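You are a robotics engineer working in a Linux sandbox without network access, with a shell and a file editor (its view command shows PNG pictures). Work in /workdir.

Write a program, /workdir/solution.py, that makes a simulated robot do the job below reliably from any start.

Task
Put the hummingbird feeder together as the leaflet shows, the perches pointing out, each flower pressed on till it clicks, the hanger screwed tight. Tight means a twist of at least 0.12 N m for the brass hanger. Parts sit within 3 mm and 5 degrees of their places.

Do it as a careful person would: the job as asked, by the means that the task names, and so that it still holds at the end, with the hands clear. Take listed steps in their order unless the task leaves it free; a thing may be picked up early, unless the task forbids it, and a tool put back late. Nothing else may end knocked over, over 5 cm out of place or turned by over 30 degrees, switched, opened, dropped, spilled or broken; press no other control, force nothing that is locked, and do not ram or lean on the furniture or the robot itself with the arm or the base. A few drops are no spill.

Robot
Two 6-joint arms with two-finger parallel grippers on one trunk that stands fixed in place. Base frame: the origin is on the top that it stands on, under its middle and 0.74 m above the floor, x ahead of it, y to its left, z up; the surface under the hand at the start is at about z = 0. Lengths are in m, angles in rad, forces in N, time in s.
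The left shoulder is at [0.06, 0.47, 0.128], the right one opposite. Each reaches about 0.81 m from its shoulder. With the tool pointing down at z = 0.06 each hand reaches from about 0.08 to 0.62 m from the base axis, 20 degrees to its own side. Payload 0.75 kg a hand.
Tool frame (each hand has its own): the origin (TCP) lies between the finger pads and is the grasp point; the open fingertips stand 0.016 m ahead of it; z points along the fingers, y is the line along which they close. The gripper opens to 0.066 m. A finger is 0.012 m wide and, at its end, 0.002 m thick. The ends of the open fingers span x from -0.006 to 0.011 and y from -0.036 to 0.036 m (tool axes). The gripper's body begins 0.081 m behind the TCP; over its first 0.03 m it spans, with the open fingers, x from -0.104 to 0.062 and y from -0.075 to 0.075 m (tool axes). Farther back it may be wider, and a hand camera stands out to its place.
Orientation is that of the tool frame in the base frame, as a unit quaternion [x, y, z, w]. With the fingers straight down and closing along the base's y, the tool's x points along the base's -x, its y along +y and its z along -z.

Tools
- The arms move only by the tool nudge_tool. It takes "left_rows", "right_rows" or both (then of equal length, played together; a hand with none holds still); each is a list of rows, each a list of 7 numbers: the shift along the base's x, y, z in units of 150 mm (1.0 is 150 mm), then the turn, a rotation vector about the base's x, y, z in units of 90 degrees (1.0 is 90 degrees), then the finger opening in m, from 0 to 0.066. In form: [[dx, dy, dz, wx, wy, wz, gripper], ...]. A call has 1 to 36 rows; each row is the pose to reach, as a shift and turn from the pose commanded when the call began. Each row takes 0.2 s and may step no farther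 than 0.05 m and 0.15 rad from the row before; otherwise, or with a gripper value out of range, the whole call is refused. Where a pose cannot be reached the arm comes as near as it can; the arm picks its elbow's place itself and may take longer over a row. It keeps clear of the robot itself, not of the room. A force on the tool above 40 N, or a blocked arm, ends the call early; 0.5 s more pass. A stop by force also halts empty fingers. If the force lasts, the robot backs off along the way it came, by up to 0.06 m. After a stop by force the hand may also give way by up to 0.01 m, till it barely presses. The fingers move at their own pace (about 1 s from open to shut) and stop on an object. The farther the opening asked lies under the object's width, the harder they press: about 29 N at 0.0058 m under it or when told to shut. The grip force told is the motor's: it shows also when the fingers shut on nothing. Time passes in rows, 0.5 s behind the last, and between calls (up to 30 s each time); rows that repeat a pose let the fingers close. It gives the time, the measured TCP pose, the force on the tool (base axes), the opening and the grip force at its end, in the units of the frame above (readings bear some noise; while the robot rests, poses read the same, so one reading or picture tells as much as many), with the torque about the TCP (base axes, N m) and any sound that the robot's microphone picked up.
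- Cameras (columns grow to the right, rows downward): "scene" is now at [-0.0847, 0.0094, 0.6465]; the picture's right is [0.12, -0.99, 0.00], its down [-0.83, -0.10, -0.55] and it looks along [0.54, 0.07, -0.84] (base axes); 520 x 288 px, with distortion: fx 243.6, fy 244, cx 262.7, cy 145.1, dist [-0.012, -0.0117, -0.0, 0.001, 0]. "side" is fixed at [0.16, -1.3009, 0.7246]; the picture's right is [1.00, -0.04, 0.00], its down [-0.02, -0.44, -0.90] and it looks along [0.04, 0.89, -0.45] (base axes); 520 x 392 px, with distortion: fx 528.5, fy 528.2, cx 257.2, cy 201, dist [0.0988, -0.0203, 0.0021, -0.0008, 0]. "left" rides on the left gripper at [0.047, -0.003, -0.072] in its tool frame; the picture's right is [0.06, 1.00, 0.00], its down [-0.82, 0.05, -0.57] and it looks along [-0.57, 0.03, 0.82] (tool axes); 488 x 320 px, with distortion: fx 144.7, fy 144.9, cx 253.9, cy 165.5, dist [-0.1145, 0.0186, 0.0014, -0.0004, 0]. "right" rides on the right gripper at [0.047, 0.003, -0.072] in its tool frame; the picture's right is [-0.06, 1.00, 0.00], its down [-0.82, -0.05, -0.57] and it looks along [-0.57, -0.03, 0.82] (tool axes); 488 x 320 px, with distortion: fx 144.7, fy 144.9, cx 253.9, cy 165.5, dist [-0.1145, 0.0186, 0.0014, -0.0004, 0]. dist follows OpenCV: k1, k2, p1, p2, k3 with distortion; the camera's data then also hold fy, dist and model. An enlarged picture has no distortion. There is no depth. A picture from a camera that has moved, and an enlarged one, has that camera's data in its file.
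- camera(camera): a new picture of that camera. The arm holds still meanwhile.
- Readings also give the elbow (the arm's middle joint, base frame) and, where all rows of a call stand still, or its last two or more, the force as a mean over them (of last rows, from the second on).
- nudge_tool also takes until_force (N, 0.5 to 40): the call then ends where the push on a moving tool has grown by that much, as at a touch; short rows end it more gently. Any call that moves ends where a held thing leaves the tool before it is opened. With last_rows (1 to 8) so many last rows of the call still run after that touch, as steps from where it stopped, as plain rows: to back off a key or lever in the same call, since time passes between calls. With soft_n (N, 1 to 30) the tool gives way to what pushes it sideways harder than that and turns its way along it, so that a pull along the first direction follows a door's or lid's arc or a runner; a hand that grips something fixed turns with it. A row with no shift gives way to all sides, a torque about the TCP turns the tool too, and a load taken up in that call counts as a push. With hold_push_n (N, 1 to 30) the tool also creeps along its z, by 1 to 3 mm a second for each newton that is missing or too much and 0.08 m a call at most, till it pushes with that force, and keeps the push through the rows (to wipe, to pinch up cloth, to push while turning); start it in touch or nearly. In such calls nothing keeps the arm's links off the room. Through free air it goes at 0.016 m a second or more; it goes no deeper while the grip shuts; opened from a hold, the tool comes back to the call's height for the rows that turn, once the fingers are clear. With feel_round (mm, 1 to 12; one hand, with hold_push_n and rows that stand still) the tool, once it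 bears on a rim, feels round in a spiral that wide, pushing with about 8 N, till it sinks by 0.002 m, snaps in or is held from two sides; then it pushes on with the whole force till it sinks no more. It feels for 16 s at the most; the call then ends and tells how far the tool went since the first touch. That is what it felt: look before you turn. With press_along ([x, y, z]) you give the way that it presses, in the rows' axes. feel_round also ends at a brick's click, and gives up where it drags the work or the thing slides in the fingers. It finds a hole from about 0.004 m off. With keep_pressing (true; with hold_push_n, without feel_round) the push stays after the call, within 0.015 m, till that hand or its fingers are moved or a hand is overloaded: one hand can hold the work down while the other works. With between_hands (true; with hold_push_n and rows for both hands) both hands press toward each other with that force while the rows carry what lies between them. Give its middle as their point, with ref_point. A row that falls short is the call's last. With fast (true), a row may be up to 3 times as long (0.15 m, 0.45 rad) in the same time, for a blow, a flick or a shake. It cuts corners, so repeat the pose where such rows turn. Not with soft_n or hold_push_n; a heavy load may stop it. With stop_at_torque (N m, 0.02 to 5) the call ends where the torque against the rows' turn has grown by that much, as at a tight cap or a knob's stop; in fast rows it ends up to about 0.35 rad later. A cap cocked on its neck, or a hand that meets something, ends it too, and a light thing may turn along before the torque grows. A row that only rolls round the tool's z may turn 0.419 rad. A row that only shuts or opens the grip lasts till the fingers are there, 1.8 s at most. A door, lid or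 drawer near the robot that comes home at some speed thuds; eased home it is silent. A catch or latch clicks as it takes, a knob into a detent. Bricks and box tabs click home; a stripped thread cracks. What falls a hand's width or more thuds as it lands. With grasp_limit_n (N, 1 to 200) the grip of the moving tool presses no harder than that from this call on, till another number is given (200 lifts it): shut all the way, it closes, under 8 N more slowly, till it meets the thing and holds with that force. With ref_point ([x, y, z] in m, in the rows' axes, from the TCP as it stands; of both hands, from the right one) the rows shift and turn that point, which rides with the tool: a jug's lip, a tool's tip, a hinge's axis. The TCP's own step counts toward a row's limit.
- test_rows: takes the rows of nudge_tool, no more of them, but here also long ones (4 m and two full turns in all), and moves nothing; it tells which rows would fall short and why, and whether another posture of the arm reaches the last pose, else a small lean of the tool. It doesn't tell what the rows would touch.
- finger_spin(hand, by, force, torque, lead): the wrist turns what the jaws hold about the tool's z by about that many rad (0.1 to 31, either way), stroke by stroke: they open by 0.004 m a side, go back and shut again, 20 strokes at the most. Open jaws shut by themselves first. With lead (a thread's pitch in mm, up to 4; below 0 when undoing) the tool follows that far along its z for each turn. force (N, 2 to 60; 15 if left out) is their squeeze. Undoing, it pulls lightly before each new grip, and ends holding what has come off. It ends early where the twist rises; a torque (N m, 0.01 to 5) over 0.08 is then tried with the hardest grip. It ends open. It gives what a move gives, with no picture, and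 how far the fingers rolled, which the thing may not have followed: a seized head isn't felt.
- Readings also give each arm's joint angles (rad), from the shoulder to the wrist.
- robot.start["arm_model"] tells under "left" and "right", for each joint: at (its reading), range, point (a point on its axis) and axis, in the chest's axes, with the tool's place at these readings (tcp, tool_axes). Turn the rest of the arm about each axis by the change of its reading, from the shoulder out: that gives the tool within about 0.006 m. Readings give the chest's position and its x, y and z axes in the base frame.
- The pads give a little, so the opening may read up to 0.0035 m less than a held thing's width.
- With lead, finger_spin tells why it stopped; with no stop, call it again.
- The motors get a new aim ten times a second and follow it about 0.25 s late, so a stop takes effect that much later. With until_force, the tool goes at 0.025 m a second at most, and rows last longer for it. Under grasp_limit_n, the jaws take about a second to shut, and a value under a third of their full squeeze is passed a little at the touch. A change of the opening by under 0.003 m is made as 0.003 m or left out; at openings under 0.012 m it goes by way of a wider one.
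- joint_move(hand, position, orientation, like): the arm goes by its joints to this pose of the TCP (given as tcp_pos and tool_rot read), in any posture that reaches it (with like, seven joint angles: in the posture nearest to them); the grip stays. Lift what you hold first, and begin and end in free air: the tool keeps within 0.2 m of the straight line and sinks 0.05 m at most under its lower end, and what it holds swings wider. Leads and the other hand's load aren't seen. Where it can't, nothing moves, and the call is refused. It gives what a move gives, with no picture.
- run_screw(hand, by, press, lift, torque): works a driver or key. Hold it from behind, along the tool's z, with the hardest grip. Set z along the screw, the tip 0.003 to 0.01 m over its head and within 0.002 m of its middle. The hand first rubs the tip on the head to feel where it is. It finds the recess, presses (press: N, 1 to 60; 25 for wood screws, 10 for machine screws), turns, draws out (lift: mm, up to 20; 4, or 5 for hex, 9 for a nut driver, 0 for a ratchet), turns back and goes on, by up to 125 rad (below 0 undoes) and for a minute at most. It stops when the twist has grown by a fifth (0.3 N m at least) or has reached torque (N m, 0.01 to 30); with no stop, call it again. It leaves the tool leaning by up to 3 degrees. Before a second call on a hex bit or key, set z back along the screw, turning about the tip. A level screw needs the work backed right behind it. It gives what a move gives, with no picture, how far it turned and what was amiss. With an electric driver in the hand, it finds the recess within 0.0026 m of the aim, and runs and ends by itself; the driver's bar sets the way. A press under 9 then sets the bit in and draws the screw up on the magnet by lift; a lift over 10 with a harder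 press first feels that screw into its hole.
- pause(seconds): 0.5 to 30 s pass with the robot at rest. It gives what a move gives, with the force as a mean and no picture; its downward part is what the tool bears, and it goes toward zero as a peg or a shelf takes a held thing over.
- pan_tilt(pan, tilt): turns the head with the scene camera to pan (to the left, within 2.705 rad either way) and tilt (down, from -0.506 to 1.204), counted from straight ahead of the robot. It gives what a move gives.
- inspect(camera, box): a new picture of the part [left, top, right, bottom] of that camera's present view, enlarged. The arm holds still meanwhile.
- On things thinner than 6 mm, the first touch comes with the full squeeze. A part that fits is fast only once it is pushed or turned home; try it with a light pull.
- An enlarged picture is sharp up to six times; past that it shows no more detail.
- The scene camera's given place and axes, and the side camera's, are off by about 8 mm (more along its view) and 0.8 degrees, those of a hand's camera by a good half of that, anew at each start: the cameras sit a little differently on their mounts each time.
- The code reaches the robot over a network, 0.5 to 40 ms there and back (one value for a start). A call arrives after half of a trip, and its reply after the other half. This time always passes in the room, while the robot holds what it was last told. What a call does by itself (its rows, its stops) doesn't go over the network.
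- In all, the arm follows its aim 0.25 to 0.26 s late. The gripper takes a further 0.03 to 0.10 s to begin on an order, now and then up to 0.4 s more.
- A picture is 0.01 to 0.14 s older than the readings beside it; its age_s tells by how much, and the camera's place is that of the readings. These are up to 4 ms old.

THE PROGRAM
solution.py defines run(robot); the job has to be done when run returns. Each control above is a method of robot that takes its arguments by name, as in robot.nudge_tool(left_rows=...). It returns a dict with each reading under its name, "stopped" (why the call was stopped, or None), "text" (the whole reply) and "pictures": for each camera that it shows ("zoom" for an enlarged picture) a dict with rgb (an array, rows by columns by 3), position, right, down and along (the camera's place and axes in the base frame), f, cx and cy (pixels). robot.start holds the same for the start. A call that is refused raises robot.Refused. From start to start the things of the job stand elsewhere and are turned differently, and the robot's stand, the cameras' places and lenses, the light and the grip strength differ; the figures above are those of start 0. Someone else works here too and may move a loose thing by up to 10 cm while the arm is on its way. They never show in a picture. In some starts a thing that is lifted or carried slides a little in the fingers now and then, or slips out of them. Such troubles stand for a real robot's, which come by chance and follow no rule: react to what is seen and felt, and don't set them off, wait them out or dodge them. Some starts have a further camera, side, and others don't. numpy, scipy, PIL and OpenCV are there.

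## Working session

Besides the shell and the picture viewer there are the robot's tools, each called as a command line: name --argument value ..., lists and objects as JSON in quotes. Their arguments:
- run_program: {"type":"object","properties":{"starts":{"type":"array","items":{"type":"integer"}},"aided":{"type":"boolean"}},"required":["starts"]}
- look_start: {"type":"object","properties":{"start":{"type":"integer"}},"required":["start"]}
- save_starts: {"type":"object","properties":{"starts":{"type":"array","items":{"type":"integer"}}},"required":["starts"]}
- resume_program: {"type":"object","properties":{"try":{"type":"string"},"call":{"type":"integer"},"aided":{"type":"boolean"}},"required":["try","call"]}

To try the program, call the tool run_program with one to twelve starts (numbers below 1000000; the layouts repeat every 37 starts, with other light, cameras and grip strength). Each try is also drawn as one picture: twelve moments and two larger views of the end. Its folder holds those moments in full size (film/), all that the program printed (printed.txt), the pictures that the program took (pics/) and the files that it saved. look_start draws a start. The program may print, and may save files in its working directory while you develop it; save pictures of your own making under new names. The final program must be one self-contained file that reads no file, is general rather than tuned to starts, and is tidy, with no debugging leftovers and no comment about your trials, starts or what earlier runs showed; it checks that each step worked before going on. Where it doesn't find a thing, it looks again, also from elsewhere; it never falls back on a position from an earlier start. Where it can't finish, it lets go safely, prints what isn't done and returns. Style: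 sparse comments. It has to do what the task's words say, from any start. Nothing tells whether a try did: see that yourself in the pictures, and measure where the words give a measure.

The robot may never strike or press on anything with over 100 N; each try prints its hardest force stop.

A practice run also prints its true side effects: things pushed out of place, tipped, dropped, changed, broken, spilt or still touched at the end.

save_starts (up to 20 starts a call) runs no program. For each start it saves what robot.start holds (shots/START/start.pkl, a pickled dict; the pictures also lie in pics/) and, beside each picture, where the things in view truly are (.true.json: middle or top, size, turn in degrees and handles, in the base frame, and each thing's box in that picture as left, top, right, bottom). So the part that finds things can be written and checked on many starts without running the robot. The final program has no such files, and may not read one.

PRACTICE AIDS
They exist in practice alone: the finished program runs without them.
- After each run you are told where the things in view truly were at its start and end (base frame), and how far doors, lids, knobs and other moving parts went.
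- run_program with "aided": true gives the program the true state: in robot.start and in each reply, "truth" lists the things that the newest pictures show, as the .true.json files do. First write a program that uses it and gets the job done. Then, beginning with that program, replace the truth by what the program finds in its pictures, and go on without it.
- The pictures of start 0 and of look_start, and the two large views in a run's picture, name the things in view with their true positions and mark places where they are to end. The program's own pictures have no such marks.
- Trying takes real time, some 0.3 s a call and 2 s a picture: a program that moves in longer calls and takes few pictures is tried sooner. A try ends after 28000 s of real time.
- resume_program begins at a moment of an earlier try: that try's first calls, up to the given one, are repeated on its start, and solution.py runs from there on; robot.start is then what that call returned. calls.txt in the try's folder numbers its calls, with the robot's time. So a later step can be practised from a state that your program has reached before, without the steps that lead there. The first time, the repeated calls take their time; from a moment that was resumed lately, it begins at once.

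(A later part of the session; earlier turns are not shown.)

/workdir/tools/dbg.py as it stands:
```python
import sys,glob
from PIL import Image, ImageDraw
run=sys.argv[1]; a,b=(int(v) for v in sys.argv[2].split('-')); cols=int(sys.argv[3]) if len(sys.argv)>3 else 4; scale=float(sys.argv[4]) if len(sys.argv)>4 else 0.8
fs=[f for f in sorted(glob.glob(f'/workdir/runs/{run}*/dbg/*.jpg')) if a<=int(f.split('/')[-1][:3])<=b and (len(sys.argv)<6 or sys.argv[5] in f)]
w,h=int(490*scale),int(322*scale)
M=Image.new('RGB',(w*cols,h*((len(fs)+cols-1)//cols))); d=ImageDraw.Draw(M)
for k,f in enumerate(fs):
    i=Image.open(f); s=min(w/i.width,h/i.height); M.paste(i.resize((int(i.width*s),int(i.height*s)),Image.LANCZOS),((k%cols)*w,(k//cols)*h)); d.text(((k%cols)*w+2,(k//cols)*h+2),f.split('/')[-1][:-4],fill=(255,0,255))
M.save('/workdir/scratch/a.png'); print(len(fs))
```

```bash
cd /workdir && grep -n "gasket" runs/042_start28/log.txt | head -5; awk '/identify gasket/{f=1} f{print} /identify cover/{exit}' runs/042_start28/log.txt | cut -c1-330 | head -70; python3 tools/dbg.py 042_start28 70-93 4 0.8
```

```text
93:[ 278   361] identify gasket #65 #66 score 0.89/0.98 share 1.00 [385.1 221.6   9.1] tilt 0@-98 yaw -1 TRUE [391. 214.  15.] [0.01, 0.021] 0
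95:[ 280   364]   follow gasket #67 score 0.93/0.97 share 0.78 [-0.9  0.3 -0.3 -0.5  0.2  0.1]
103:[ 302   389]   follow gasket #71 score 1.00/0.83 share 0.97 [-0.1  1.1  3.6  2.6  1.9  0.1]
104:No gasket sits well on the seat.
105:[ 302   389]   confirm gasket False real 488
[ 278   361] identify gasket #65 #66 score 0.89/0.98 share 1.00 [385.1 221.6   9.1] tilt 0@-98 yaw -1 TRUE [391. 214.  15.] [0.01, 0.021] 0
[ 278   361]   grasp left lay width 7.3 pitch 0 tilt 0 side 142 skew [0. 0. 0.] tests 7
[ 280   364]   follow gasket #67 score 0.93/0.97 share 0.78 [-0.9  0.3 -0.3 -0.5  0.2  0.1]
[ 286   371]   picked gap 6.5 force 21.8
[ 286   371]   vantage [ 0.  0. 86.] tilt 0 side 196 at [264.4  94.4  41. ]
[ 288   374]   held #68 score 0.97/1.00 share 0.67 hold moved [ 0.1 -0.3  1. ] [ 0.3 -0.   1.8]
[ 289   374]   feeder #69 score 0.96/0.65 share 0.62 [-0.7  1.1 -0.9 -0.5 -0.1 -0.1]
[ 294   381]   lower [ 0.9 -1.  14.2] [ 0.  -0.3 13.1] ![-0.5 -0.9  7.2]F2 ![-0.1 -0.7  4.9]F6
[ 297   384]   seat ![-0.5  2.2  5.1]F-1 ![-0.5  2.8  0.9]F4 ![-0.2  2.5  0.9]F5
[ 302   389]   feeder #70 score 0.74/0.58 share 0.71 [ 0.9 -2.7  1.3  0.  -0.3  0.4]
[ 302   389]   follow gasket #71 score 1.00/0.83 share 0.97 [-0.1  1.1  3.6  2.6  1.9  0.1]
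No gasket sits well on the seat.
[ 302   389]   confirm gasket False real 488
[ 306   395] identify gasket #72 #73 score 0.96/0.92 share 1.00 [282.   28.   23.3] tilt 2@-10 yaw -6 TRUE [284.  23.  30.] [0.021, 0.04] 3
[ 308   398]   feeder #74 score 0.85/0.63 share 0.65 [-1.3 -0.6 -1.5  0.4  0.4 -0.1]
[ 308   398]   follow gasket #75 score 1.00/0.86 share 0.98 [-1.1  0.4  5.4  0.6  2.9 -0.4]
No gasket sits well on the seat.
[ 308   398]   confirm gasket False real 499
[ 308   398]   grasp left lay width 7.3 pitch 0 tilt 2 side 125 skew [0. 0. 0.] tests 7
[ 310   402]   follow gasket #76 score 0.53/0.56 share 0.78 [-1.7 -0.9 -3.1 -1.5  1.6  4.6]
[ 319   411]   picked gap 6.1000000000000005 force 21.9
[ 319   411]   vantage [ 0.  0. 86.] tilt 0 side 195 at [268.7  93.1  42.5]
[ 321   415]   held #77 score 0.94/0.96 share 0.67 hold moved [-0.4 -0.5 -4.9] [ 0.2 -1.6 -0.8]
[ 322   415]   feeder #78 score 0.11/0.09 share 0.57 [-0.9 -3.4  2.7 -0.  -0.1 -1.6]
[ 323   415]   feeder #79 score 0.24/0.14 share 0.66 [284.4  23.3  -0.8] tilt 0@-154 yaw 13
Trying again: the basin is not where it was
[ 330   428]   set down [246.8 238.2  19.2] tilt 1@142 yaw 14
[ 337   436] identify gasket #80 #81 score 0.95/0.85 share 1.00 [245.5 235.5  31.2] tilt 0@-123 yaw 53 TRUE [251. 231.  37.] [0.032, 0.043] 0
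[ 337   436]   grasp left lay width 7.3 pitch 0 tilt 0 side 132 skew [0. 0. 0.] tests 7
[ 339   440]   follow gasket #82 score 0.94/0.69 share 0.79 [ 0.4 -0.8 -0.6  0.   0.1 -8.5]
[ 344   446]   picked gap 6.5 force 23.6
[ 344   446]   vantage [ 0.  0. 86.] tilt 0 side 50 at [230.3  69.1  40.6]
[ 346   450]   held #83 score 0.98/0.88 share 0.65 hold moved [ 0.   0.1 -0.3] [-0.2 -0.  -1.5]
[ 347   450]   feeder #84 score 0.06/0.10 share 0.51 [ -8.6 -10.7  16.2  -0.   -0.1  -7.9]
[ 348   450]   feeder #85 score 0.13/0.13 share 0.56 [278.7  13.9  24.2] tilt 0@87 yaw 34
[ 348   450]   feeder #86 score 0.40/0.31 share 0.42 [231.  240.6 -10. ] tilt 0@115 yaw 77
Trying again: the basin is not where it was
[ 352   462]    >> nudge_tool stopped in row 6 (left hand): the force on the tool passed its limit at 40 N (the readings are from after the stop); the commanded pose is now the measured one
[ 353   463]    SHORT stopped in row 6 (le wanted [113.    3.3 225.4   3.1  81.9   4.6] q [113.2  -2.6 223.5   2.8  84.6   4.9] slack 277
[ 362   469]   feeder #87 score 0.87/0.71 share 1.00 [208.9 294.4  18.2] tilt 1@168 yaw 72
[ 362   469] survey #88
[ 364   474] no guess gasket [321.4 146.4] #89
[ 368   478] identify gasket #90 #91 score 0.93/0.93 share 1.00 [243.6 240.9  38.5] tilt 27@-63 yaw 12 TRUE [251. 233.  44.] [-0.005, 0.093] 27
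[ 370   480]   feeder #92 score 0.69/0.52 share 0.29 [-6.2  2.   8.7  0.2  0.2  0.5]
[ 370   480]   follow perch #93 score 0.65/0.68 share 0.89 [ 0.5 -0.3  0.1  0.1  3.   0.4]
[ 372   484]   grasp left lay width 7.3 pitch 0 tilt 27 side 117 skew [0. 0. 0.] tests 8
[ 374   486]   follow gasket #94 score 0.99/0.88 share 0.79 [-1.  -0.1 -1.2 -0.1  0.7 -5.4]
[ 379   492]   picked gap 6.1000000000000005 force 14.5
[ 380   492]   vantage [ 0.  0. 86.] tilt 0 side 200 at [185.5 352.7  51.7]
[ 382   497]   held #95 score 0.98/0.97 share 0.67 hold moved [ 0.  -0.2 -0.1] [ 0.1 -0.1  0.6]
[ 383   497]   feeder #96 score 0.95/0.65 share 0.73 [-0.2  1.6 -0.8 -0.2 -0.1  0.3]
[ 391   506]   lower [-1.8 -0.8 14.1] [-0.9 -0.3 13.2] [-0.1 -0.1 13.5] ![-0.3  0.2  8. ]F2 ![-0.4  0.4  3.4]F2
[ 394   509]   seat ![-1.1  2.6  5.2]F0 ![-1.2  2.8  0.5]F7 ![-0.9  2.6  0.4]F10
[ 401   516]   feeder #97 score 0.85/0.57 share 0.69 [ 2.4  0.8 -0.3  0.1 -0.1  0.1]
[ 401   516]   follow gasket #98 score 1.00/0.79 share 0.97 [ 1.4 -0.   2.3  0.5  0.7 -0.5]
[ 401   516]   confirm gasket True real 687
[ 403   520] CHECKPOINT gasket call 403 t 520.1
[ 408   520]   feeder #99 score 0.85/0.65 share 1.00 [208.5 297.6  16.2] tilt 1@159 yaw 72
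[ 408   520] survey #100
[ 408   520] site [208.5 297.6  16.2] tilt 1@159 yaw 72 -> [300.  20.   0.] tilt 0@0 yaw 49
[ 410   526]   feeder #101 score 0.92/0.56 share 0.71 [-1.1 -1.7 -0.5  0.1 -0.2  0.1]
[ 410   526]   grasp left <lambda> width 16 pitch 0 tilt 0 side 134 skew [0. 0. 0.] tests 10
[ 412   529]   feeder #102 score 0.90/0.62 share 0.52 [-0.3  0.5  0.3 -0.1  0.1 -0.2]
[ 417   536]   picked gap 14.8 force 28.2
[ 426   547]   set down [300.4  19.1  -2.4] tilt 0@125 yaw 49
[ 432   551]   feeder #103 score 0.78/0.61 share 1.00 [299.5  24.3   8.8] tilt 0@166 yaw 49
[ 432   551] survey #104
[ 436   558] identify cover #105 #106 score 0.98/0.92 share 1.00 [ 371.3 -246.5    8.3] tilt 1@3 yaw 45 TRUE [ 380. -250.   27.] [0.01, 0.044] 0
24
```

View /workdir/scratch/a.png

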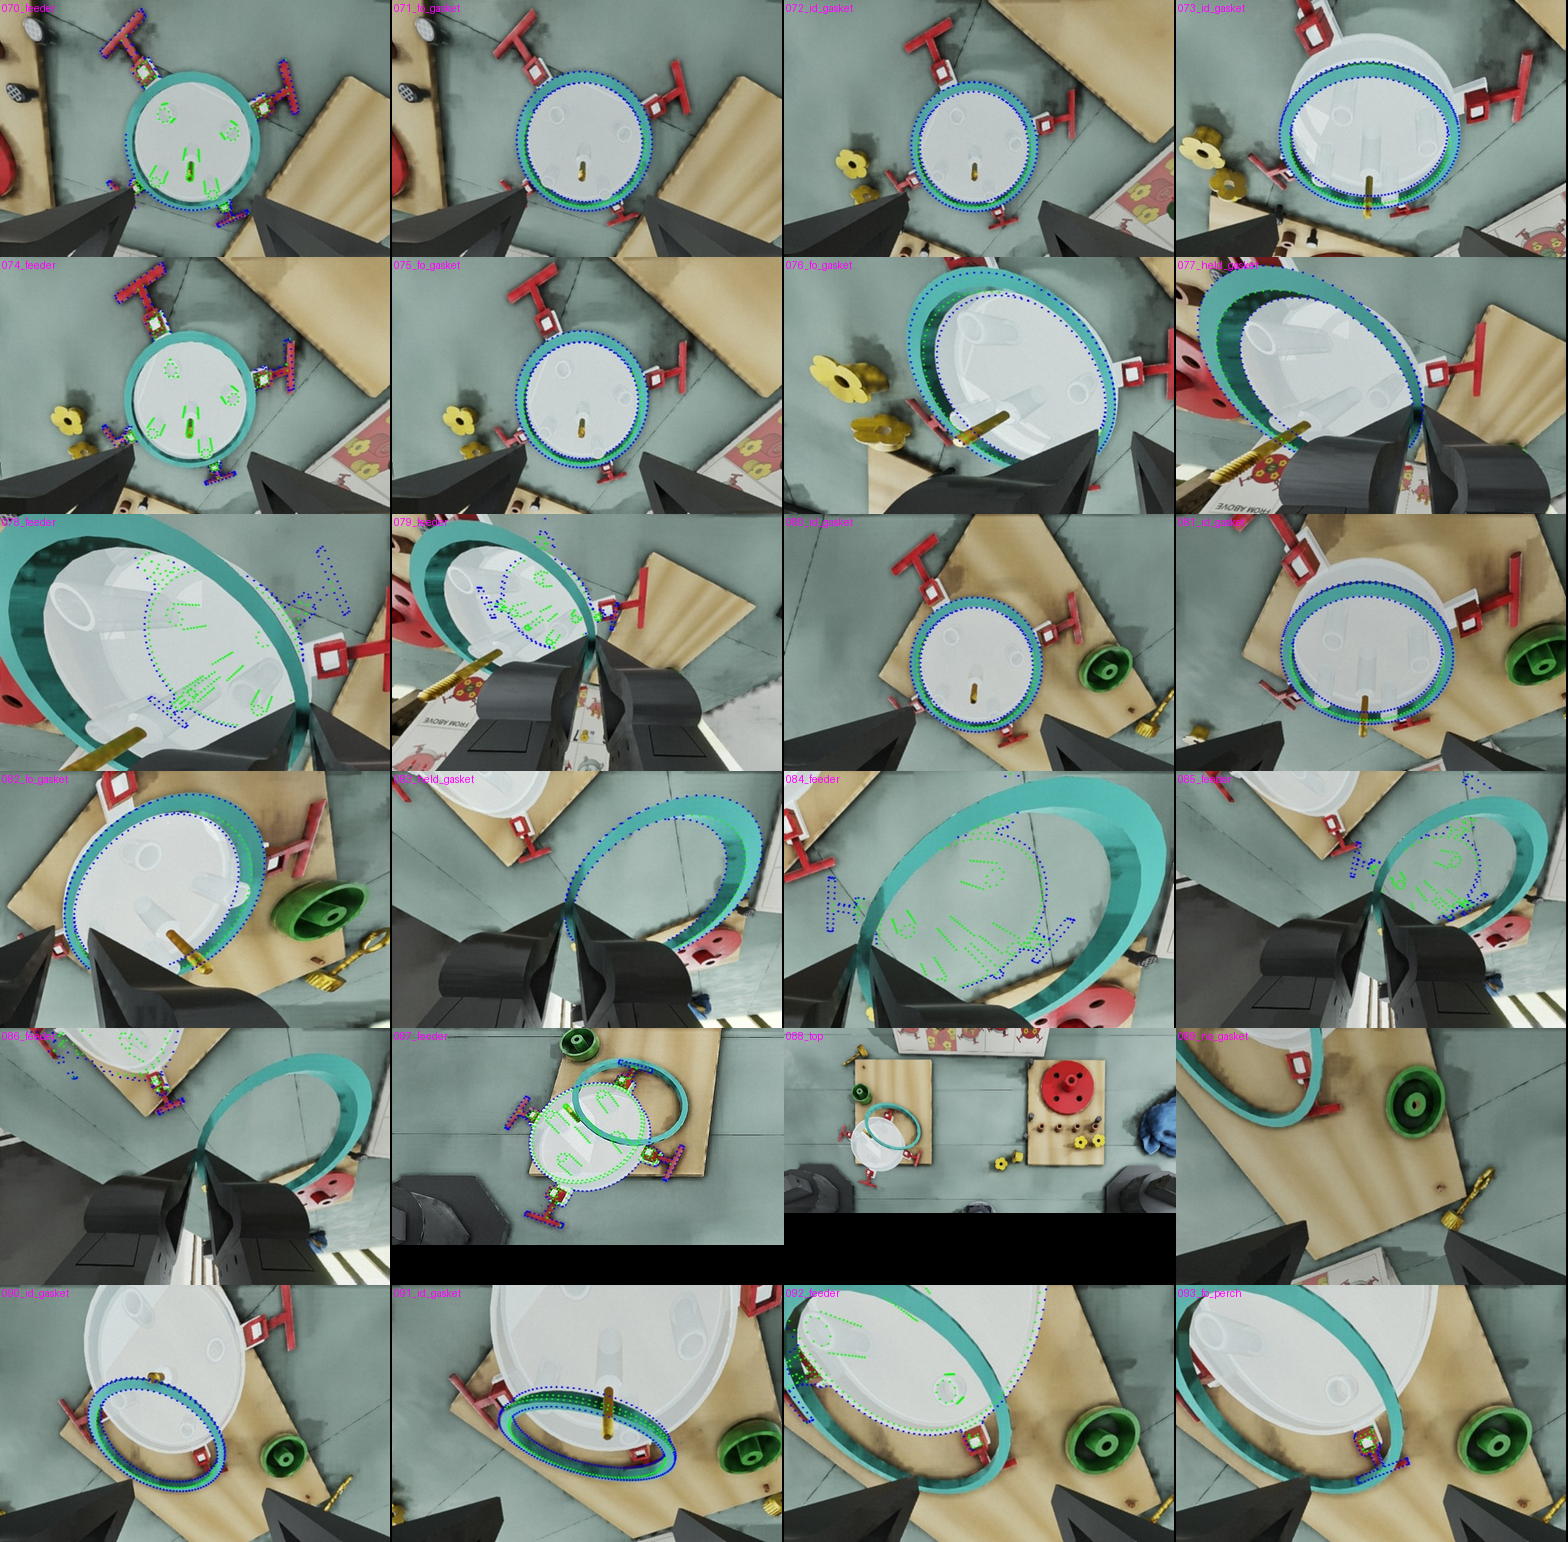

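```bash
cd /workdir && grep -c "No gasket" runs/03[6-9]*/log.txt runs/04*/log.txt | grep -v ":0"; awk '/CHECKPOINT cover/{f=1} f{print} /CHECKPOINT bee/{exit}' runs/042_start27/log.txt | grep -v "feeder #\|survey\|site " | cut -c1-250 | head -90; python3 tools/dbg.py 042_start27 95-160 5 0.65 guard
```

```text
runs/036_start5/log.txt:1
runs/039_start9/log.txt:2
runs/040_start47/log.txt:2
runs/042_start28/log.txt:2
[ 335   409] CHECKPOINT cover call 335 t 409.4
[ 344   416] identify bee guard #83 #84 score 1.14/0.80 share 1.00 [ 273.6 -259.3    9.7] tilt 1@-142 yaw -1 TRUE [ 275. -262.   23.] [0.01, 0.035] 0
[ 344   416]   grasp right lay width 14.9 pitch 0 tilt 1 side 218 skew [0. 0. 0.] tests 11
[ 346   419]   follow bee guard #85 score 1.13/0.92 share 1.00 [ 0.1 -0.2  0.2 -0.2 -0.7 -2.1]
[ 353   426]   picked gap 13.5 force 27.8
[ 353   426]   vantage [ 0.  0. 45.] tilt 0 side 155 at [287.7 -35.   57. ]
[ 355   429]   held #86 score 0.80/0.59 share 0.57 hold moved [-0.6  0.1  0.4] [0.  1.5 3.4]
[ 364   437]   lower [ 1.1 -1.9 19.4] [-0.  -0.8 17.9] [-0.5 -0.5 17.9] [-0.5 -0.4 17.9] [-0.9 -0.2 20. ] ![-1.  -0.1 13.5]F2 ![-0.1  0.  10.7]F-1
[ 369   442]   seat ![ 0.2 -0.   6.8]F2 ![0.8 0.4 3.3]F6 ![0.8 0.4 3.2]F12 ![0.8 0.4 3.2]F17 ![0.8 0.4 3.2]F22
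[ 374   447]   follow bee guard #89 score 1.23/0.87 share 1.00 [ 0.2  0.4  0.   0.6 -1.1  4.4]
[ 374   447]   confirm bee guard True real 576
[ 378   452] identify bee guard #90 #91 score 1.22/0.81 share 1.00 [ 337.3 -344.7   11. ] tilt 1@176 yaw -4 TRUE [ 339. -347.   23.] [0.01, 0.035] 0
[ 378   452]   grasp right lay width 14.9 pitch 0 tilt 1 side 191 skew [0. 0. 0.] tests 11
[ 380   455]   follow bee guard #92 score 1.12/0.92 share 1.00 [-0.3 -0.5  0.4 -0.   0.7 -0.5]
[ 387   463]   picked gap 13.5 force 28.0
[ 387   463]   vantage [ 0.  0. 45.] tilt 0 side 26 at [222.7 -46.1  59.9]
[ 390   470]   held #93 score 0.93/0.76 share 0.51 hold moved [-0.1  0.1 -0.1] [1.  0.1 0.2]
[ 395   475]   lower [-0.2  0.  20.1] ![-1.   0.7 12.7]F2 ![-0.6  0.9  9.5]F3
[ 398   478]   seat ![-0.4  1.   8.8]F3 ![-0.5  0.9  1.9]F4 ![-0.5  0.9  1.8]F10
[ 403   483]   follow bee guard #96 score 1.22/0.76 share 1.00 [ 0.6  0.7  0.1  0.2 -0.9 -0.1]
[ 403   483]   confirm bee guard True real 628
[ 408   492] identify bee guard #97 #98 score 0.93/0.65 share 1.00 [ 352.8 -128.7    6.3] tilt 78@4 yaw -52 TRUE [ 367. -129.    7.] [-0.006, 0.02] 78
[ 410   494]   grasp right lay width 14.9 pitch 48 tilt 30 side 4 skew [0. 0. 0.] tests 12
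[ 412   498]   follow bee guard #99 score 0.76/0.78 share 1.00 [ 1.6 -0.1  0.7  0.6 -1.3  0. ]
Trying again: the fingers do not get round the bee guard
[ 432   521] identify bee guard #102 #103 score 0.97/0.75 share 1.00 [ 353.  -128.4    5.5] tilt 78@4 yaw -18 TRUE [ 367. -129.    7.] [-0.006, 0.02] 78
[ 434   523]   grasp right lay width 14.9 pitch 48 tilt 30 side 4 skew [0. 0. 0.] tests 13
[ 437   529]   follow bee guard #104 score 0.79/0.78 share 1.00 [ 0.9 -1.3  0.4 -0.8 -1.8  0.2]
Trying again: the fingers do not get round the bee guard
[ 456   552] identify bee guard #107 #108 score 1.07/0.80 share 1.00 [ 349.  -126.3    4.6] tilt 83@137 yaw 149 TRUE [ 342. -119.    7.] [-0.005, 0.018] 78
[ 459   554]   grasp right lying width 14.9 pitch 84 tilt 1 side -43 skew [0. 0. 0.] tests 15
[ 461   559]   follow bee guard #109 score 1.00/0.82 share 1.00 [ 1.6  0.1  1.5 -5.  -4.8  0.4]
[ 468   566]   picked gap 13.5 force 28.1
[ 469   566]   held #110 score 0.88/0.69 share 0.71 hold moved [ 1.   0.2 -3.6] [ 0.6  2.3 -1.8]
[ 477   583]   set down [ 355.7 -310.    17.1] tilt 80@-138 yaw -132
[ 482   593] identify bee guard #111 #112 score 1.18/0.71 share 1.00 [ 355.2 -311.1   14.5] tilt 75@-140 yaw -117 TRUE [ 349. -320.   16.] [0.005, 0.028] 78
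[ 485   594]   grasp right lay width 14.9 pitch 48 tilt 27 side 220 skew [0. 0. 0.] tests 17
[ 487   596]   follow bee guard #113 score 1.15/0.87 share 1.00 [ 0.1 -0.4 -0.  -0.7  2.4  0.2]
[ 491   602]   picked gap 13.5 force 27.8
[ 493   602]   vantage [ 0.  0. 45.] tilt 48 side -11 at [201.8  18.2  53.8]
[ 497   609]   held #114 score 0.86/0.85 share 0.52 hold moved [-0.2  0.1 -0.3] [-0.6  0.2 -0.4]
[ 505   615]   lower [ 0.1 -0.4 21.3] [ 0.   0.1 20.5] [-0.2  0.2 18.9] ![-0.9  0.5 14.2]F3 ![-1.   0.6 10.1]F2
[ 509   619]    >> nudge_tool right hand out of reach, approached as far as the arm can: row 1 (row 1: the arm would meet the robot's body; short by 0.006 m and 0.017 rad)
[ 509   619]    SHORT it fell short wanted [ 159.    75.2  129.6  -87.2  140.6 -117.1] q [ 159.8   71.9  128.1  -88.6  141.  -117.7] slack 76
[ 509   619]   seat ![-0.8  0.5  7.3]F1 ![-0.7  0.3  2.6]F4 ![-0.8  0.3  2.4]F7
Trying again: the right arm was stopped: it fell short
[ 522   634]   follow bee guard #119 score 1.18/0.82 share 1.00 [ 0.6  0.2 -0.  -0.6 -1.1 -2.4]
[ 522   634]   confirm bee guard True real 805
[ 532   644] no guess bee guard [ 156.7 -508.8] #122
[ 541   654] no guess bee guard [ 587.2 -231.3] #123
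[ 543   656] no guess bee guard [ 536.2 -271.8] #124
[ 546   662] no guess bee guard [104.2 367.2] #125
[ 546   662] no guess bee guard [153.7 422.7] #126
[ 549   665] no guess bee guard [162.7 455.7] #127
[ 553   671] no guess bee guard [188.2 -97.8] #128
[ 557   677] identify bee guard #129 #130 score 0.95/0.69 share 1.00 [ 352.7 -128.9    6.2] tilt 79@5 yaw -21 TRUE [ 367. -129.    7.] [-0.006, 0.02] 78
[ 557   677]   grasp right lying width 8.4 pitch 96 tilt 17 side 5 skew [0. 0. 0.] tests 28
[ 559   683]   follow bee guard #131 score 0.98/0.53 share 1.00 [ 1.1 -0.4 -0.1  1.6  0.4 -1.2]
Trying again: the fingers do not get round the bee guard
[ 574   702] no guess bee guard [ 590.2 -228.3] #134
[ 578   708] no guess bee guard [114.7 565.2] #135
[ 578   708] no guess bee guard [155.2 512.7] #136
[ 582   715] no guess bee guard [ 551.2 -261.3] #137
[ 582   715] no guess bee guard [ 602.2 -249.3] #138
[ 586   721] identify bee guard #139 #140 score 0.94/0.71 share 1.00 [ 352.5 -128.9    6.5] tilt 79@5 yaw -37 TRUE [ 367. -129.    7.] [-0.006, 0.02] 78
[ 586   721]   grasp right lay width 14.9 pitch 48 tilt 31 side 5 skew [0. 0. 0.] tests 30
[ 588   726]   follow bee guard #141 score 0.92/0.76 share 1.00 [ 1.6  0.2  0.9  0.9 -1.8 -0.1]
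Trying again: the fingers do not get round the bee guard
[ 606   746] no guess bee guard [158.2 503.7] #144
[ 610   752] no guess bee guard [156.7 431.7] #145
[ 616   762] identify bee guard #146 #147 score 1.02/0.68 share 1.00 [ 352.9 -128.5    6.4] tilt 79@5 yaw 36 TRUE [ 367. -129.    7.] [-0.006, 0.02] 78
[ 616   762]   grasp right lying width 8.4 pitch 96 tilt 17 side 5 skew [0. 0. 0.] tests 32
[ 618   768]   follow bee guard #148 score 0.92/0.58 share 1.00 [ 0.5 -1.2 -0.4  1.3  0.4 -0.3]
Trying again: the fingers do not get round the bee guard
[ 635   788] no guess bee guard [293.2  71.7] #151
[ 635   788] no guess bee guard [293.2  46.2] #152
[ 640   799] identify bee guard #153 #154 score 0.92/0.72 share 1.00 [ 352.9 -128.3    5.3] tilt 78@4 yaw -9 TRUE [ 367. -129.    7.] [-0.006, 0.02] 78
[ 640   799]   grasp right lay width 14.9 pitch 48 tilt 30 side 184 skew [0. 0. 0.] tests 32
[ 642   804]   follow bee guard #155 score 0.95/0.54 share 1.00 [ 1.   1.2  1.   0.7  0.2 -0.2]
Trying again: the fingers do not get round the bee guard
[ 659   821] no guess bee guard [330.7 -90.3] #158
[ 661   824] identify bee guard #159 #160 score 0.90/0.70 share 1.00 [ 352.3 -128.5    6.1] tilt 78@4 yaw -34 TRUE [ 367. -129.    7.] [-0.006, 0.02] 78
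[ 661   824]   grasp right lying width 8.4 pitch 84 tilt 6 side 184 skew [0. 0. 0.] tests 32
[ 663   828]   follow bee guard #161 score 0.94/0.73 share 1.00 [ 0.9  0.9  1.3  0.7 -0.4 -0.1]
[ 672   837]   picked gap 7.5 force 28.2
[ 673   837]   held #162 score 0.98/0.71 share 0.33 hold moved [ 1.9  0.2 -2.3] [-3.4  2.4 -1.8]
[ 680   848]   set down [ 353.5 -307.6   17.9] tilt 80@-118 yaw -148
[ 684   856] identify bee guard #163 #164 score 1.18/0.74 share 1.00 [ 352.2 -308.8   14.5] tilt 77@-121 yaw -171 TRUE [ 349. -321.   16.] [0.003, 0.029] 78
[ 684   856]   grasp right lay width 14.9 pitch 36 tilt 41 side 239 skew [0. 0. 0.] tests 32
[ 686   860]   follow bee guard #165 score 1.18/0.93 share 1.00 [ 0.4 -0.9  1.2 -1.4 -0.1  0.3]
47
```

View /workdir/scratch/a.png

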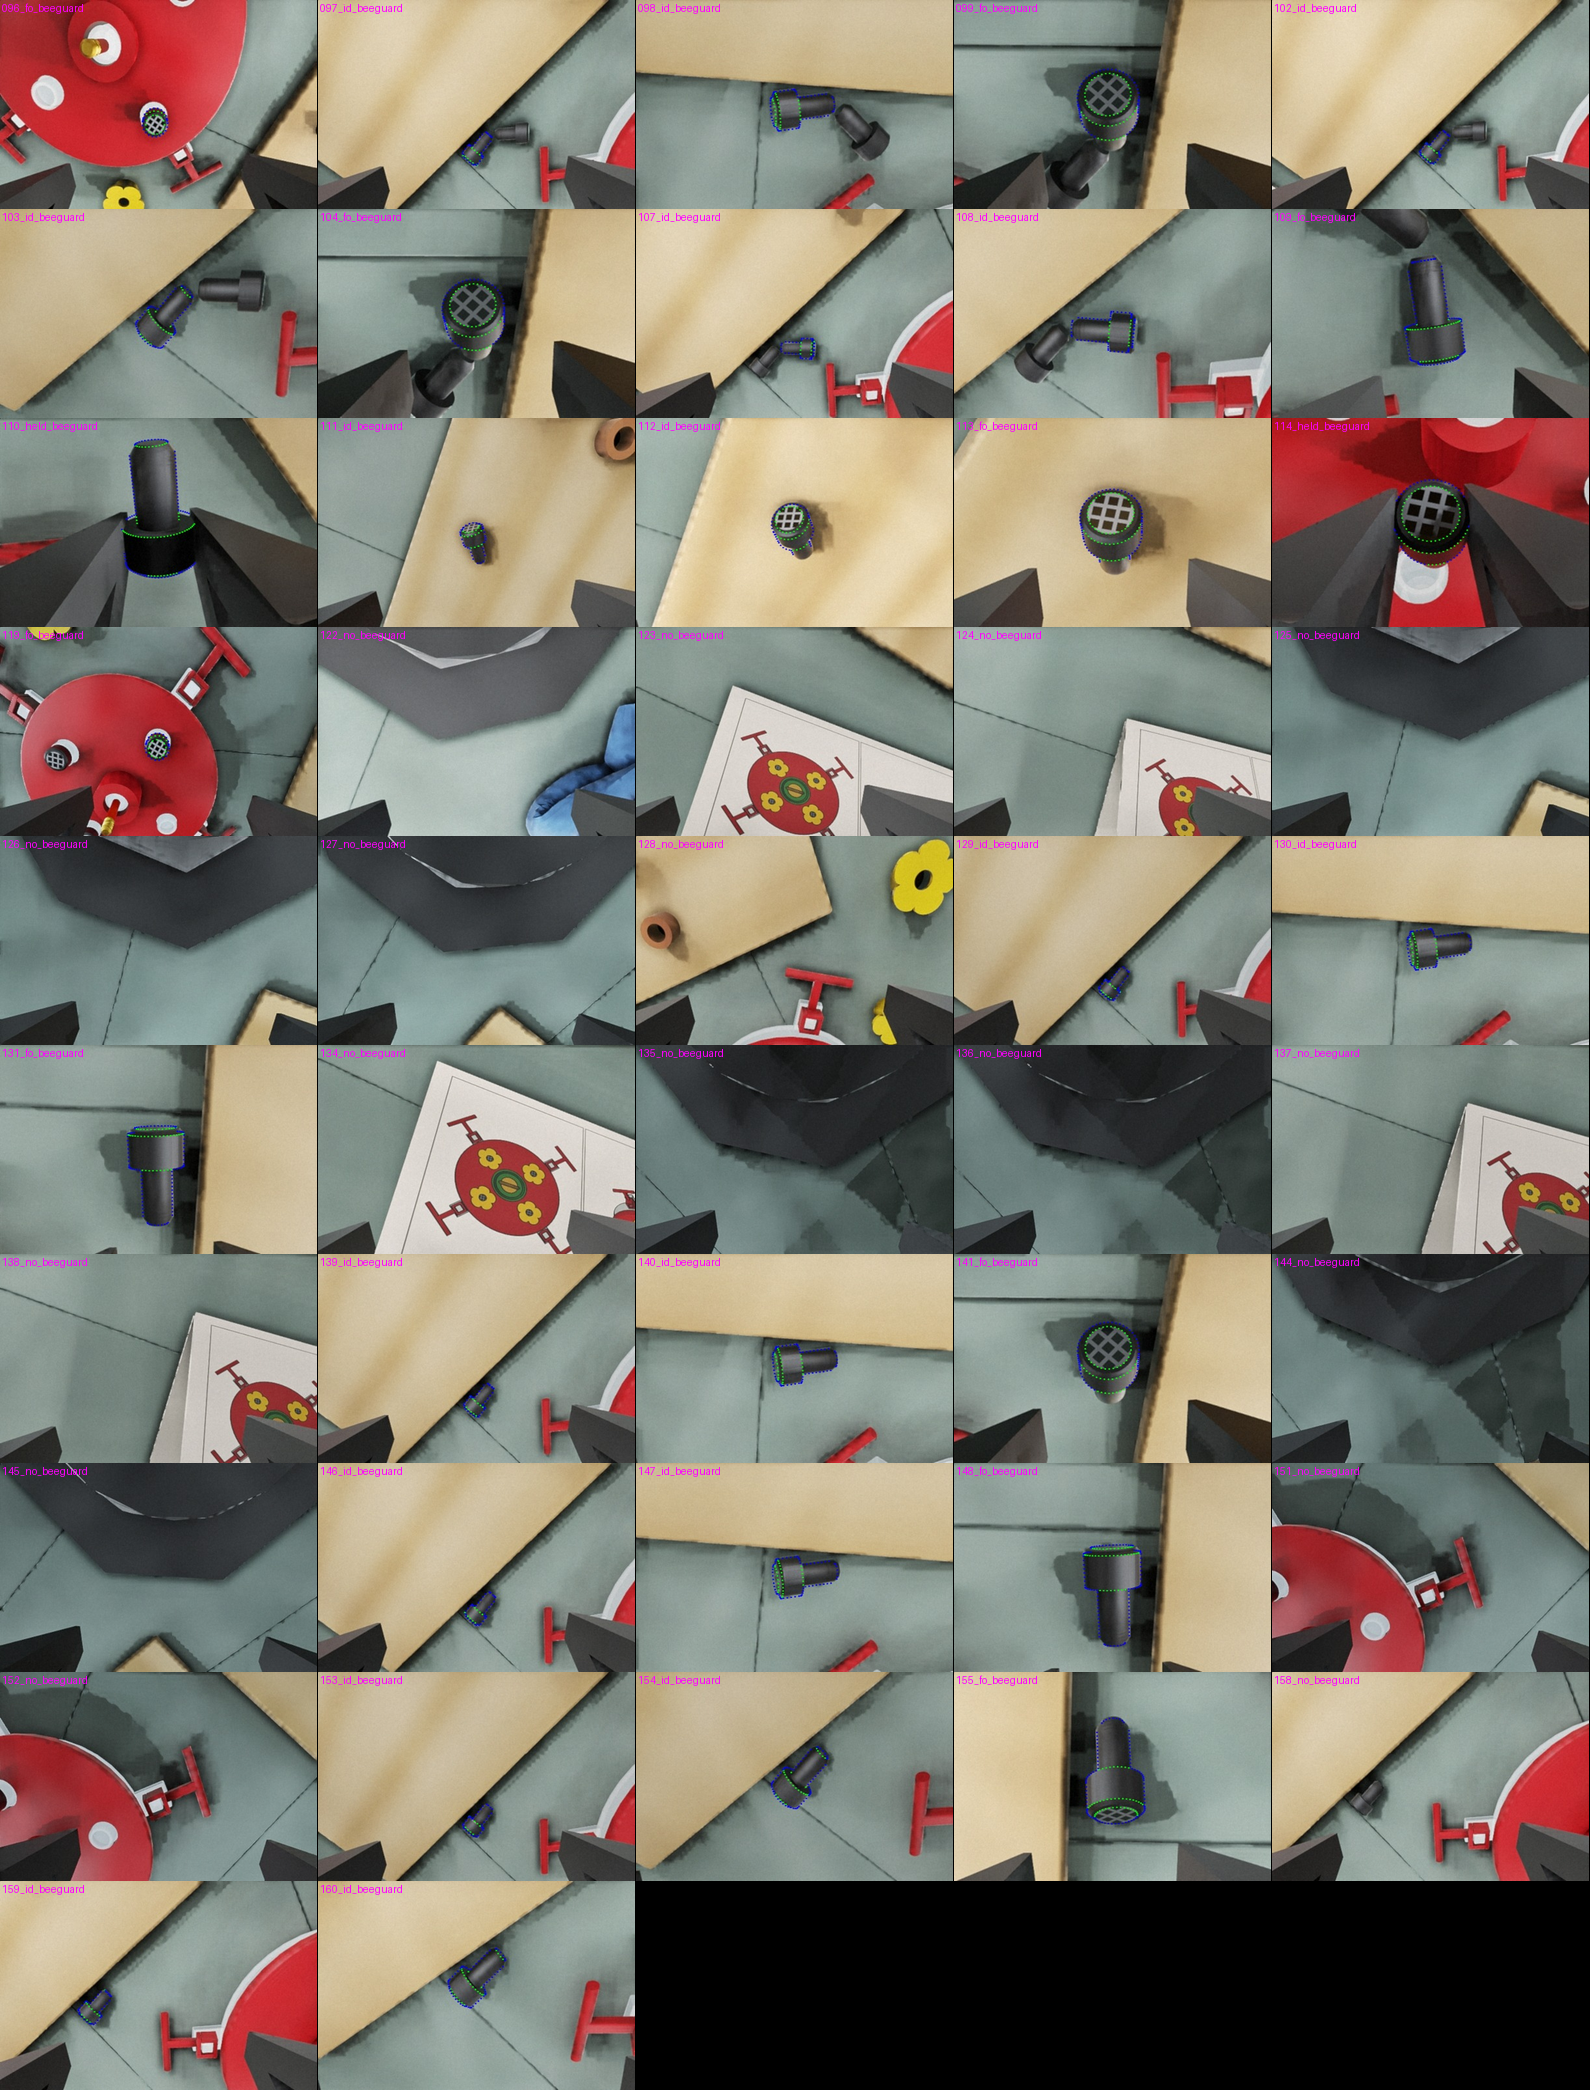

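```bash
cd /workdir && awk '/CHECKPOINT hanger/{f=1} f{print}' runs/042_start26/log.txt | cut -c1-220 | head -70; echo ======; grep -n -B12 -A14 "does not go onto" runs/042_start20/log.txt | cut -c1-220 | head -50; echo =====; grep -n -B10 -A10 "no flower is" runs/042_start20/log.txt | cut -c1-220
```

```text
[ 929  1118] CHECKPOINT hanger call 929 t 1118.3
[ 931  1122]   feeder #180 score 0.87/0.74 share 0.43 [-0.7  0.1  1.8  1.  -0.2  0.5]
[ 931  1122]   follow perch #181 score 0.97/0.82 share 0.91 [-1.2 -0.4  0.4 -0.3  4.9 -0.6]
[ 933  1126]   feeder #182 score 0.93/0.76 share 0.34 [-1.3  0.3 -0.9 -1.2  0.6 -0.9]
[ 933  1126]   follow perch #183 score 0.93/0.77 share 0.85 [ 0.2 -0.5  0.3 -1.   0.   3.8]
[ 935  1128]   feeder #184 score 0.84/0.80 share 0.45 [ 0.6 -0.4 -0.1  0.1 -0.   0.1]
[ 935  1128]   follow perch #185 score 0.97/0.94 share 0.77 [ 0.4 -0.2  0.6  0.   1.   3.4]
A perch is off its seat.
[ 937  1132]   feeder #186 score 0.91/0.79 share 0.24 [ 1.3 -0.3  0.6  0.3 -0.1  0.6]
[ 937  1132]   follow perch #187 score 0.98/0.90 share 0.91 [-0.5 -0.3 -0.1  0.2  4.2 -0.6]
[ 939  1135]   feeder #188 score 0.99/0.75 share 0.34 [-0.4  1.  -0.5 -0.3 -0.3 -0.3]
[ 939  1135]   follow perch #189 score 0.95/0.75 share 0.90 [ 0.3  0.1  0.3  0.6  2.1 -0.2]
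[ 945  1140]   feeder #190 score 0.87/0.82 share 1.00 [221.4  31.4   5.2] tilt 0@55 yaw -50
[ 945  1140] survey #191
[ 947  1146] no guess perch [ 562.7 -200.3] #192
[ 947  1146] no guess perch [ 514.7 -200.3] #193
[ 950  1158]    slow guesses 8.7
[ 952  1169] identify perch #194 #195 score 0.98/0.84 share 1.00 [285.7  86.    8.3] tilt 3@55 yaw 43 TRUE [290.  91.  16.] [0.007, 0.025] 2
[ 954  1172]   feeder #196 score 0.93/0.79 share 0.29 [-0.9  0.3 -0.5  0.3  0.4 -0.1]
[ 954  1172]   follow perch #197 score 0.94/0.86 share 0.93 [-0.3 -1.2  0.2 -1.3  0.9  0.4]
No perch sits well on the seat.
[ 954  1172]   confirm perch False real 1987
[ 954  1172]   grasp left lay width 14.7 pitch 12 tilt 15 side 223 skew [0. 0. 0.] tests 9
[ 956  1177]   follow perch #198 score 0.97/0.78 share 0.82 [-0.4  0.2  0.   1.2 -1.4 -0. ]
[ 960  1182]   picked gap 14.200000000000001 force 32.6
[ 960  1182]   vantage [ 69.6 -85.2  45. ] tilt 12 side 219 at [289.4  89.5  26.6]
[ 962  1184]   held #199 score 0.98/0.75 share 0.59 hold moved [-0.8  0.1  1.3] [ 0.2  4.1 -0.9]
[ 963  1184]   feeder #200 score 0.90/0.70 share 0.51 [ 0.1 -0.6  0.4 -0.3 -0.5  0.7]
[ 969  1192]   lower [ 0.3  1.2 16.9] [ 0.5  0.8 16.4] [ 0.1  0.4 17.7] ![ 0.  -1.1 14.2]F5 ![ 0.2 -0.2  9.8]F3
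[ 972  1195]   seat ![ 0.2 -0.4  7.4]F2 ![-0.  -0.4  1.8]F2 ![ 0.  -0.4  1. ]F10
[ 977  1200]   feeder #201 score 0.85/0.77 share 0.43 [-0.8 -0.2  0.2 -0.   0.5 -0.2]
[ 977  1200]   follow perch #202 score 0.95/0.95 share 0.80 [ 0.6 -0.5  0.4 -0.5  0.9  0.2]
[ 977  1200]   confirm perch True real 2035
[ 979  1205] CHECKPOINT perch call 979 t 1204.7
Done: the feeder is together and the hanger is tight.
[ 981  1205] TRUTH nectar basin r 0.0 at -40.0 z 47 [0.0, 0.094] yaw -45.0 tilt 0
[ 981  1205] TRUTH feeder perch r 97.3 at -0.4 z 16 [0.006, 0.025] yaw 0.0 tilt 5
[ 981  1205] TRUTH feeder perch r 96.5 at -0.0 z 16 [0.006, 0.025] yaw 0.0 tilt 5
[ 981  1205] TRUTH feeder perch r 95.9 at -0.5 z 16 [0.007, 0.025] yaw 0.0 tilt 2
[ 981  1205] TRUTH feeder perch r 96.7 at -0.9 z 16 [0.006, 0.025] yaw 0.0 tilt 5
[ 981  1205] TRUTH basin gasket r 0.0 at -40.0 z 27 [0.022, 0.032] yaw 13.0 tilt 0
[ 981  1205] TRUTH feeder cover r 1.0 at -40.0 z 43 [0.026, 0.06] yaw -45.0 tilt 0
[ 981  1205] TRUTH bee guard r 45.5 at -0.4 z 42 [0.029, 0.054] yaw 0.0 tilt 0
[ 981  1205] TRUTH bee guard r 46.2 at -1.1 z 42 [0.029, 0.054] yaw -16.0 tilt 0
[ 981  1205] TRUTH bee guard r 46.2 at -1.1 z 42 [0.029, 0.054] yaw 13.0 tilt 0
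[ 981  1205] TRUTH bee guard r 45.5 at -0.4 z 42 [0.029, 0.054] yaw -16.0 tilt 0
[ 981  1205] TRUTH ant moat r 0.0 at -40.0 z 73 [0.06, 0.085] yaw 40.0 tilt 0
[ 981  1205] TRUTH feeder flower r 46.1 at 0.6 z 48 [0.037, 0.059] yaw -9.0 tilt 0
[ 981  1205] TRUTH feeder flower r 46.2 at -1.1 z 48 [0.037, 0.059] yaw -36.0 tilt 0
[ 981  1205] TRUTH feeder flower r 46.9 at -0.2 z 48 [0.037, 0.059] yaw 6.0 tilt 0
[ 981  1205] TRUTH feeder flower r 45.5 at -0.4 z 48 [0.037, 0.059] yaw -30.0 tilt 0
RESULT real 2041 s
======
41-[ 161   190]   vantage [18.9 16.3 45. ] tilt 0 side 221 at [241.1  34.9  26.9]
42-[ 163   192]   held #43 score 0.93/0.83 share 0.58 hold moved [-0.2  0.1  0.9] [ 0.2 -1.  -0.7]
43-[ 164   192]   feeder #44 score 0.95/0.49 share 0.33 [-0.1 -0.4 -0.5  0.2  0.1 -0. ]
44-[ 168   197]   lower [ 0.   0.3 17.3] ![ 0.1  0.  12.3]F5 ![ 0.4 -0.2  8.2]F2
45-[ 170   200]   seat ![ 0.4 -1.   0.7]F3 ![ 0.4 -1.   0.2]F11
46-[ 175   204]   feeder #45 score 0.94/0.68 share 0.50 [-0.1 -0.9  0.7  0.  -0.1 -0.6]
47-[ 175   204]   follow perch #46 score 0.97/0.80 share 0.94 [ 0.2 -0.2 -0.1  0.   3.5  0.6]
48-[ 175   204]   confirm perch True real 244
49-[ 179   212] identify perch #47 #48 score 0.93/0.87 share 1.00 [265.4 181.4   8.8] tilt 0@-42 yaw 90 TRUE [268. 193.  18.] [0.01, 0.026] 0
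50-[ 181   214]   grasp left lay width 14.7 pitch 0 tilt 0 side -90 skew [0. 0. 0.] tests 13
51-[ 183   220]   follow perch #49 score 0.95/0.90 share 0.87 [-0.2 -0.3  0.4 -0.   0.5 -0.2]
52-[ 188   226]   picked gap 14.0 force 32.7
53:Trying again: the perch does not go onto its seat
54-[ 199   239]   set down [383.5 425.4  -2.5] tilt 0@132 yaw 0
55-[ 206   248] identify perch #50 #51 score 0.94/0.86 share 1.00 [384.4 426.3  -2.1] tilt 1@-40 yaw 1 TRUE [402. 424.   8.] [0.0, 0.016] 0
56-[ 208   250]   grasp left lay width 14.7 pitch 0 tilt 1 side 181 skew [0. 0. 0.] tests 15
57-[ 210   252]   follow perch #52 score 0.98/0.88 share 0.90 [ 0.  -0.8  0.3 -1.2  0.8 -0.5]
58-[ 216   259]   picked gap 14.3 force 32.6
59-[ 218   259]   vantage [-19.1 -16.1  45. ] tilt 1 side 40 at [112.5 -76.4  29.7]
60-[ 222   266]   held #53 score 1.00/0.89 share 0.52 hold moved [-0.5  0.1  1.8] [-0.1 -1.6  0.1]
61-[ 223   266]   feeder #54 score 1.00/0.22 share 0.26 [-0.1  1.1 -0.3  0.  -0.1  0. ]
62-[ 233   276]   lower [ 0.8  1.  13.9] [ 0.4 -1.2 19.5] [-0.1 -0.1 15.6] [ 0.6  1.2 16.3] [ 0.4  0.7 16.6] ![-0.2 -0.7 14.4]F1 ![-0.2 -1.8 13.5]F3 ![-0.8 -0.4  8.3]F2
63-[ 235   278]   seat ![-0.3 -1.3  6.6]F2 ![ 0.1 -0.8  1.6]F2
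64-[ 242   284]   feeder #55 score 0.97/0.67 share 0.41 [ 0.5 -0.2  0.2 -0.2 -0.1  0.3]
65-[ 242   284]   follow perch #56 score 0.92/0.94 share 0.94 [ 0.5 -0.3 -0.2  0.5  3.6 -0.4]
66-[ 242   284]   confirm perch True real 336
67-[ 249   289]   feeder #57 score 0.98/0.73 share 1.00 [178.8 -23.8   9.3] tilt 1@113 yaw 40
=====
209-[ 613   721]    >> nudge_tool heard: snap
210-[ 613   721]    >> nudge_tool stopped in row 4 (right hand): it sank and bears again, or is held from two sides; the commanded pose is now the measured one
211-[ 614   722]   lower [-1.2 -0.  20.1] [-0.7 -0.1 20.2] [-0.4  1.1 22. ] [ 0.3  0.5 21.1] [ 0.7 -0.5 20.3] ![ 0.  -0.5 17.3]F5 ![-0.5  0.8 16.1]F6 FELT[-2.5 -1.4  1.4] gap 31.4
212-[ 615   723]   seat ![-2.2 -0.6  1.7]F5
213-[ 620   729]   feeder #139 score 0.94/0.82 share 0.50 [-0.2  2.6  0.7  0.1  0.1 -0.6]
214-[ 620   729]   follow flower #140 score 1.00/0.78 share 1.00 [ 0.4  1.6  1.7  4.  -2.7  0.3]
215-[ 620   729]   confirm flower True real 1012
216-[ 626   733]   feeder #141 score 0.97/0.85 share 1.00 [174.8 -17.3   8.4] tilt 0@95 yaw 39
217-[ 626   733] survey #142
218-[ 639   752] no guess flower [ 218.4 -277.1] #143
219:Trying again: no flower is in sight
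220-[ 648   758]   feeder #144 score 0.97/0.85 share 1.00 [174.8 -17.3   8.3] tilt 0@96 yaw 39
221-[ 648   758] survey #145
222-[ 650   762] no guess flower [478.4 355.9] #146
223-[ 650   762] no guess flower [487.4 324.4] #147
224-[ 653   769] no guess flower [ 217.4 -274.1] #148
225-[ 669   793] identify flower #149 #150 score 0.78/0.74 share 1.00 [ 218.3 -287.5   11.2] tilt 0@-124 yaw 38 TRUE [ 216. -288.   21.] [0.01, 0.032] 0
226-[ 669   793]   grasp right lay width 35.4 pitch 0 tilt 0 side -88 skew [0. 0. 0.] tests 37
227-[ 671   796]   follow flower #151 score 0.76/0.54 share 1.00 [-0.   1.  -0.3 -0.   0.4  0. ]
228-[ 676   802]   picked gap 31.4 force 33.0
229-[ 676   802]   vantage [11.2 22.4 45. ] tilt 0 side 243 at [214.3  18.9  65.9]
```

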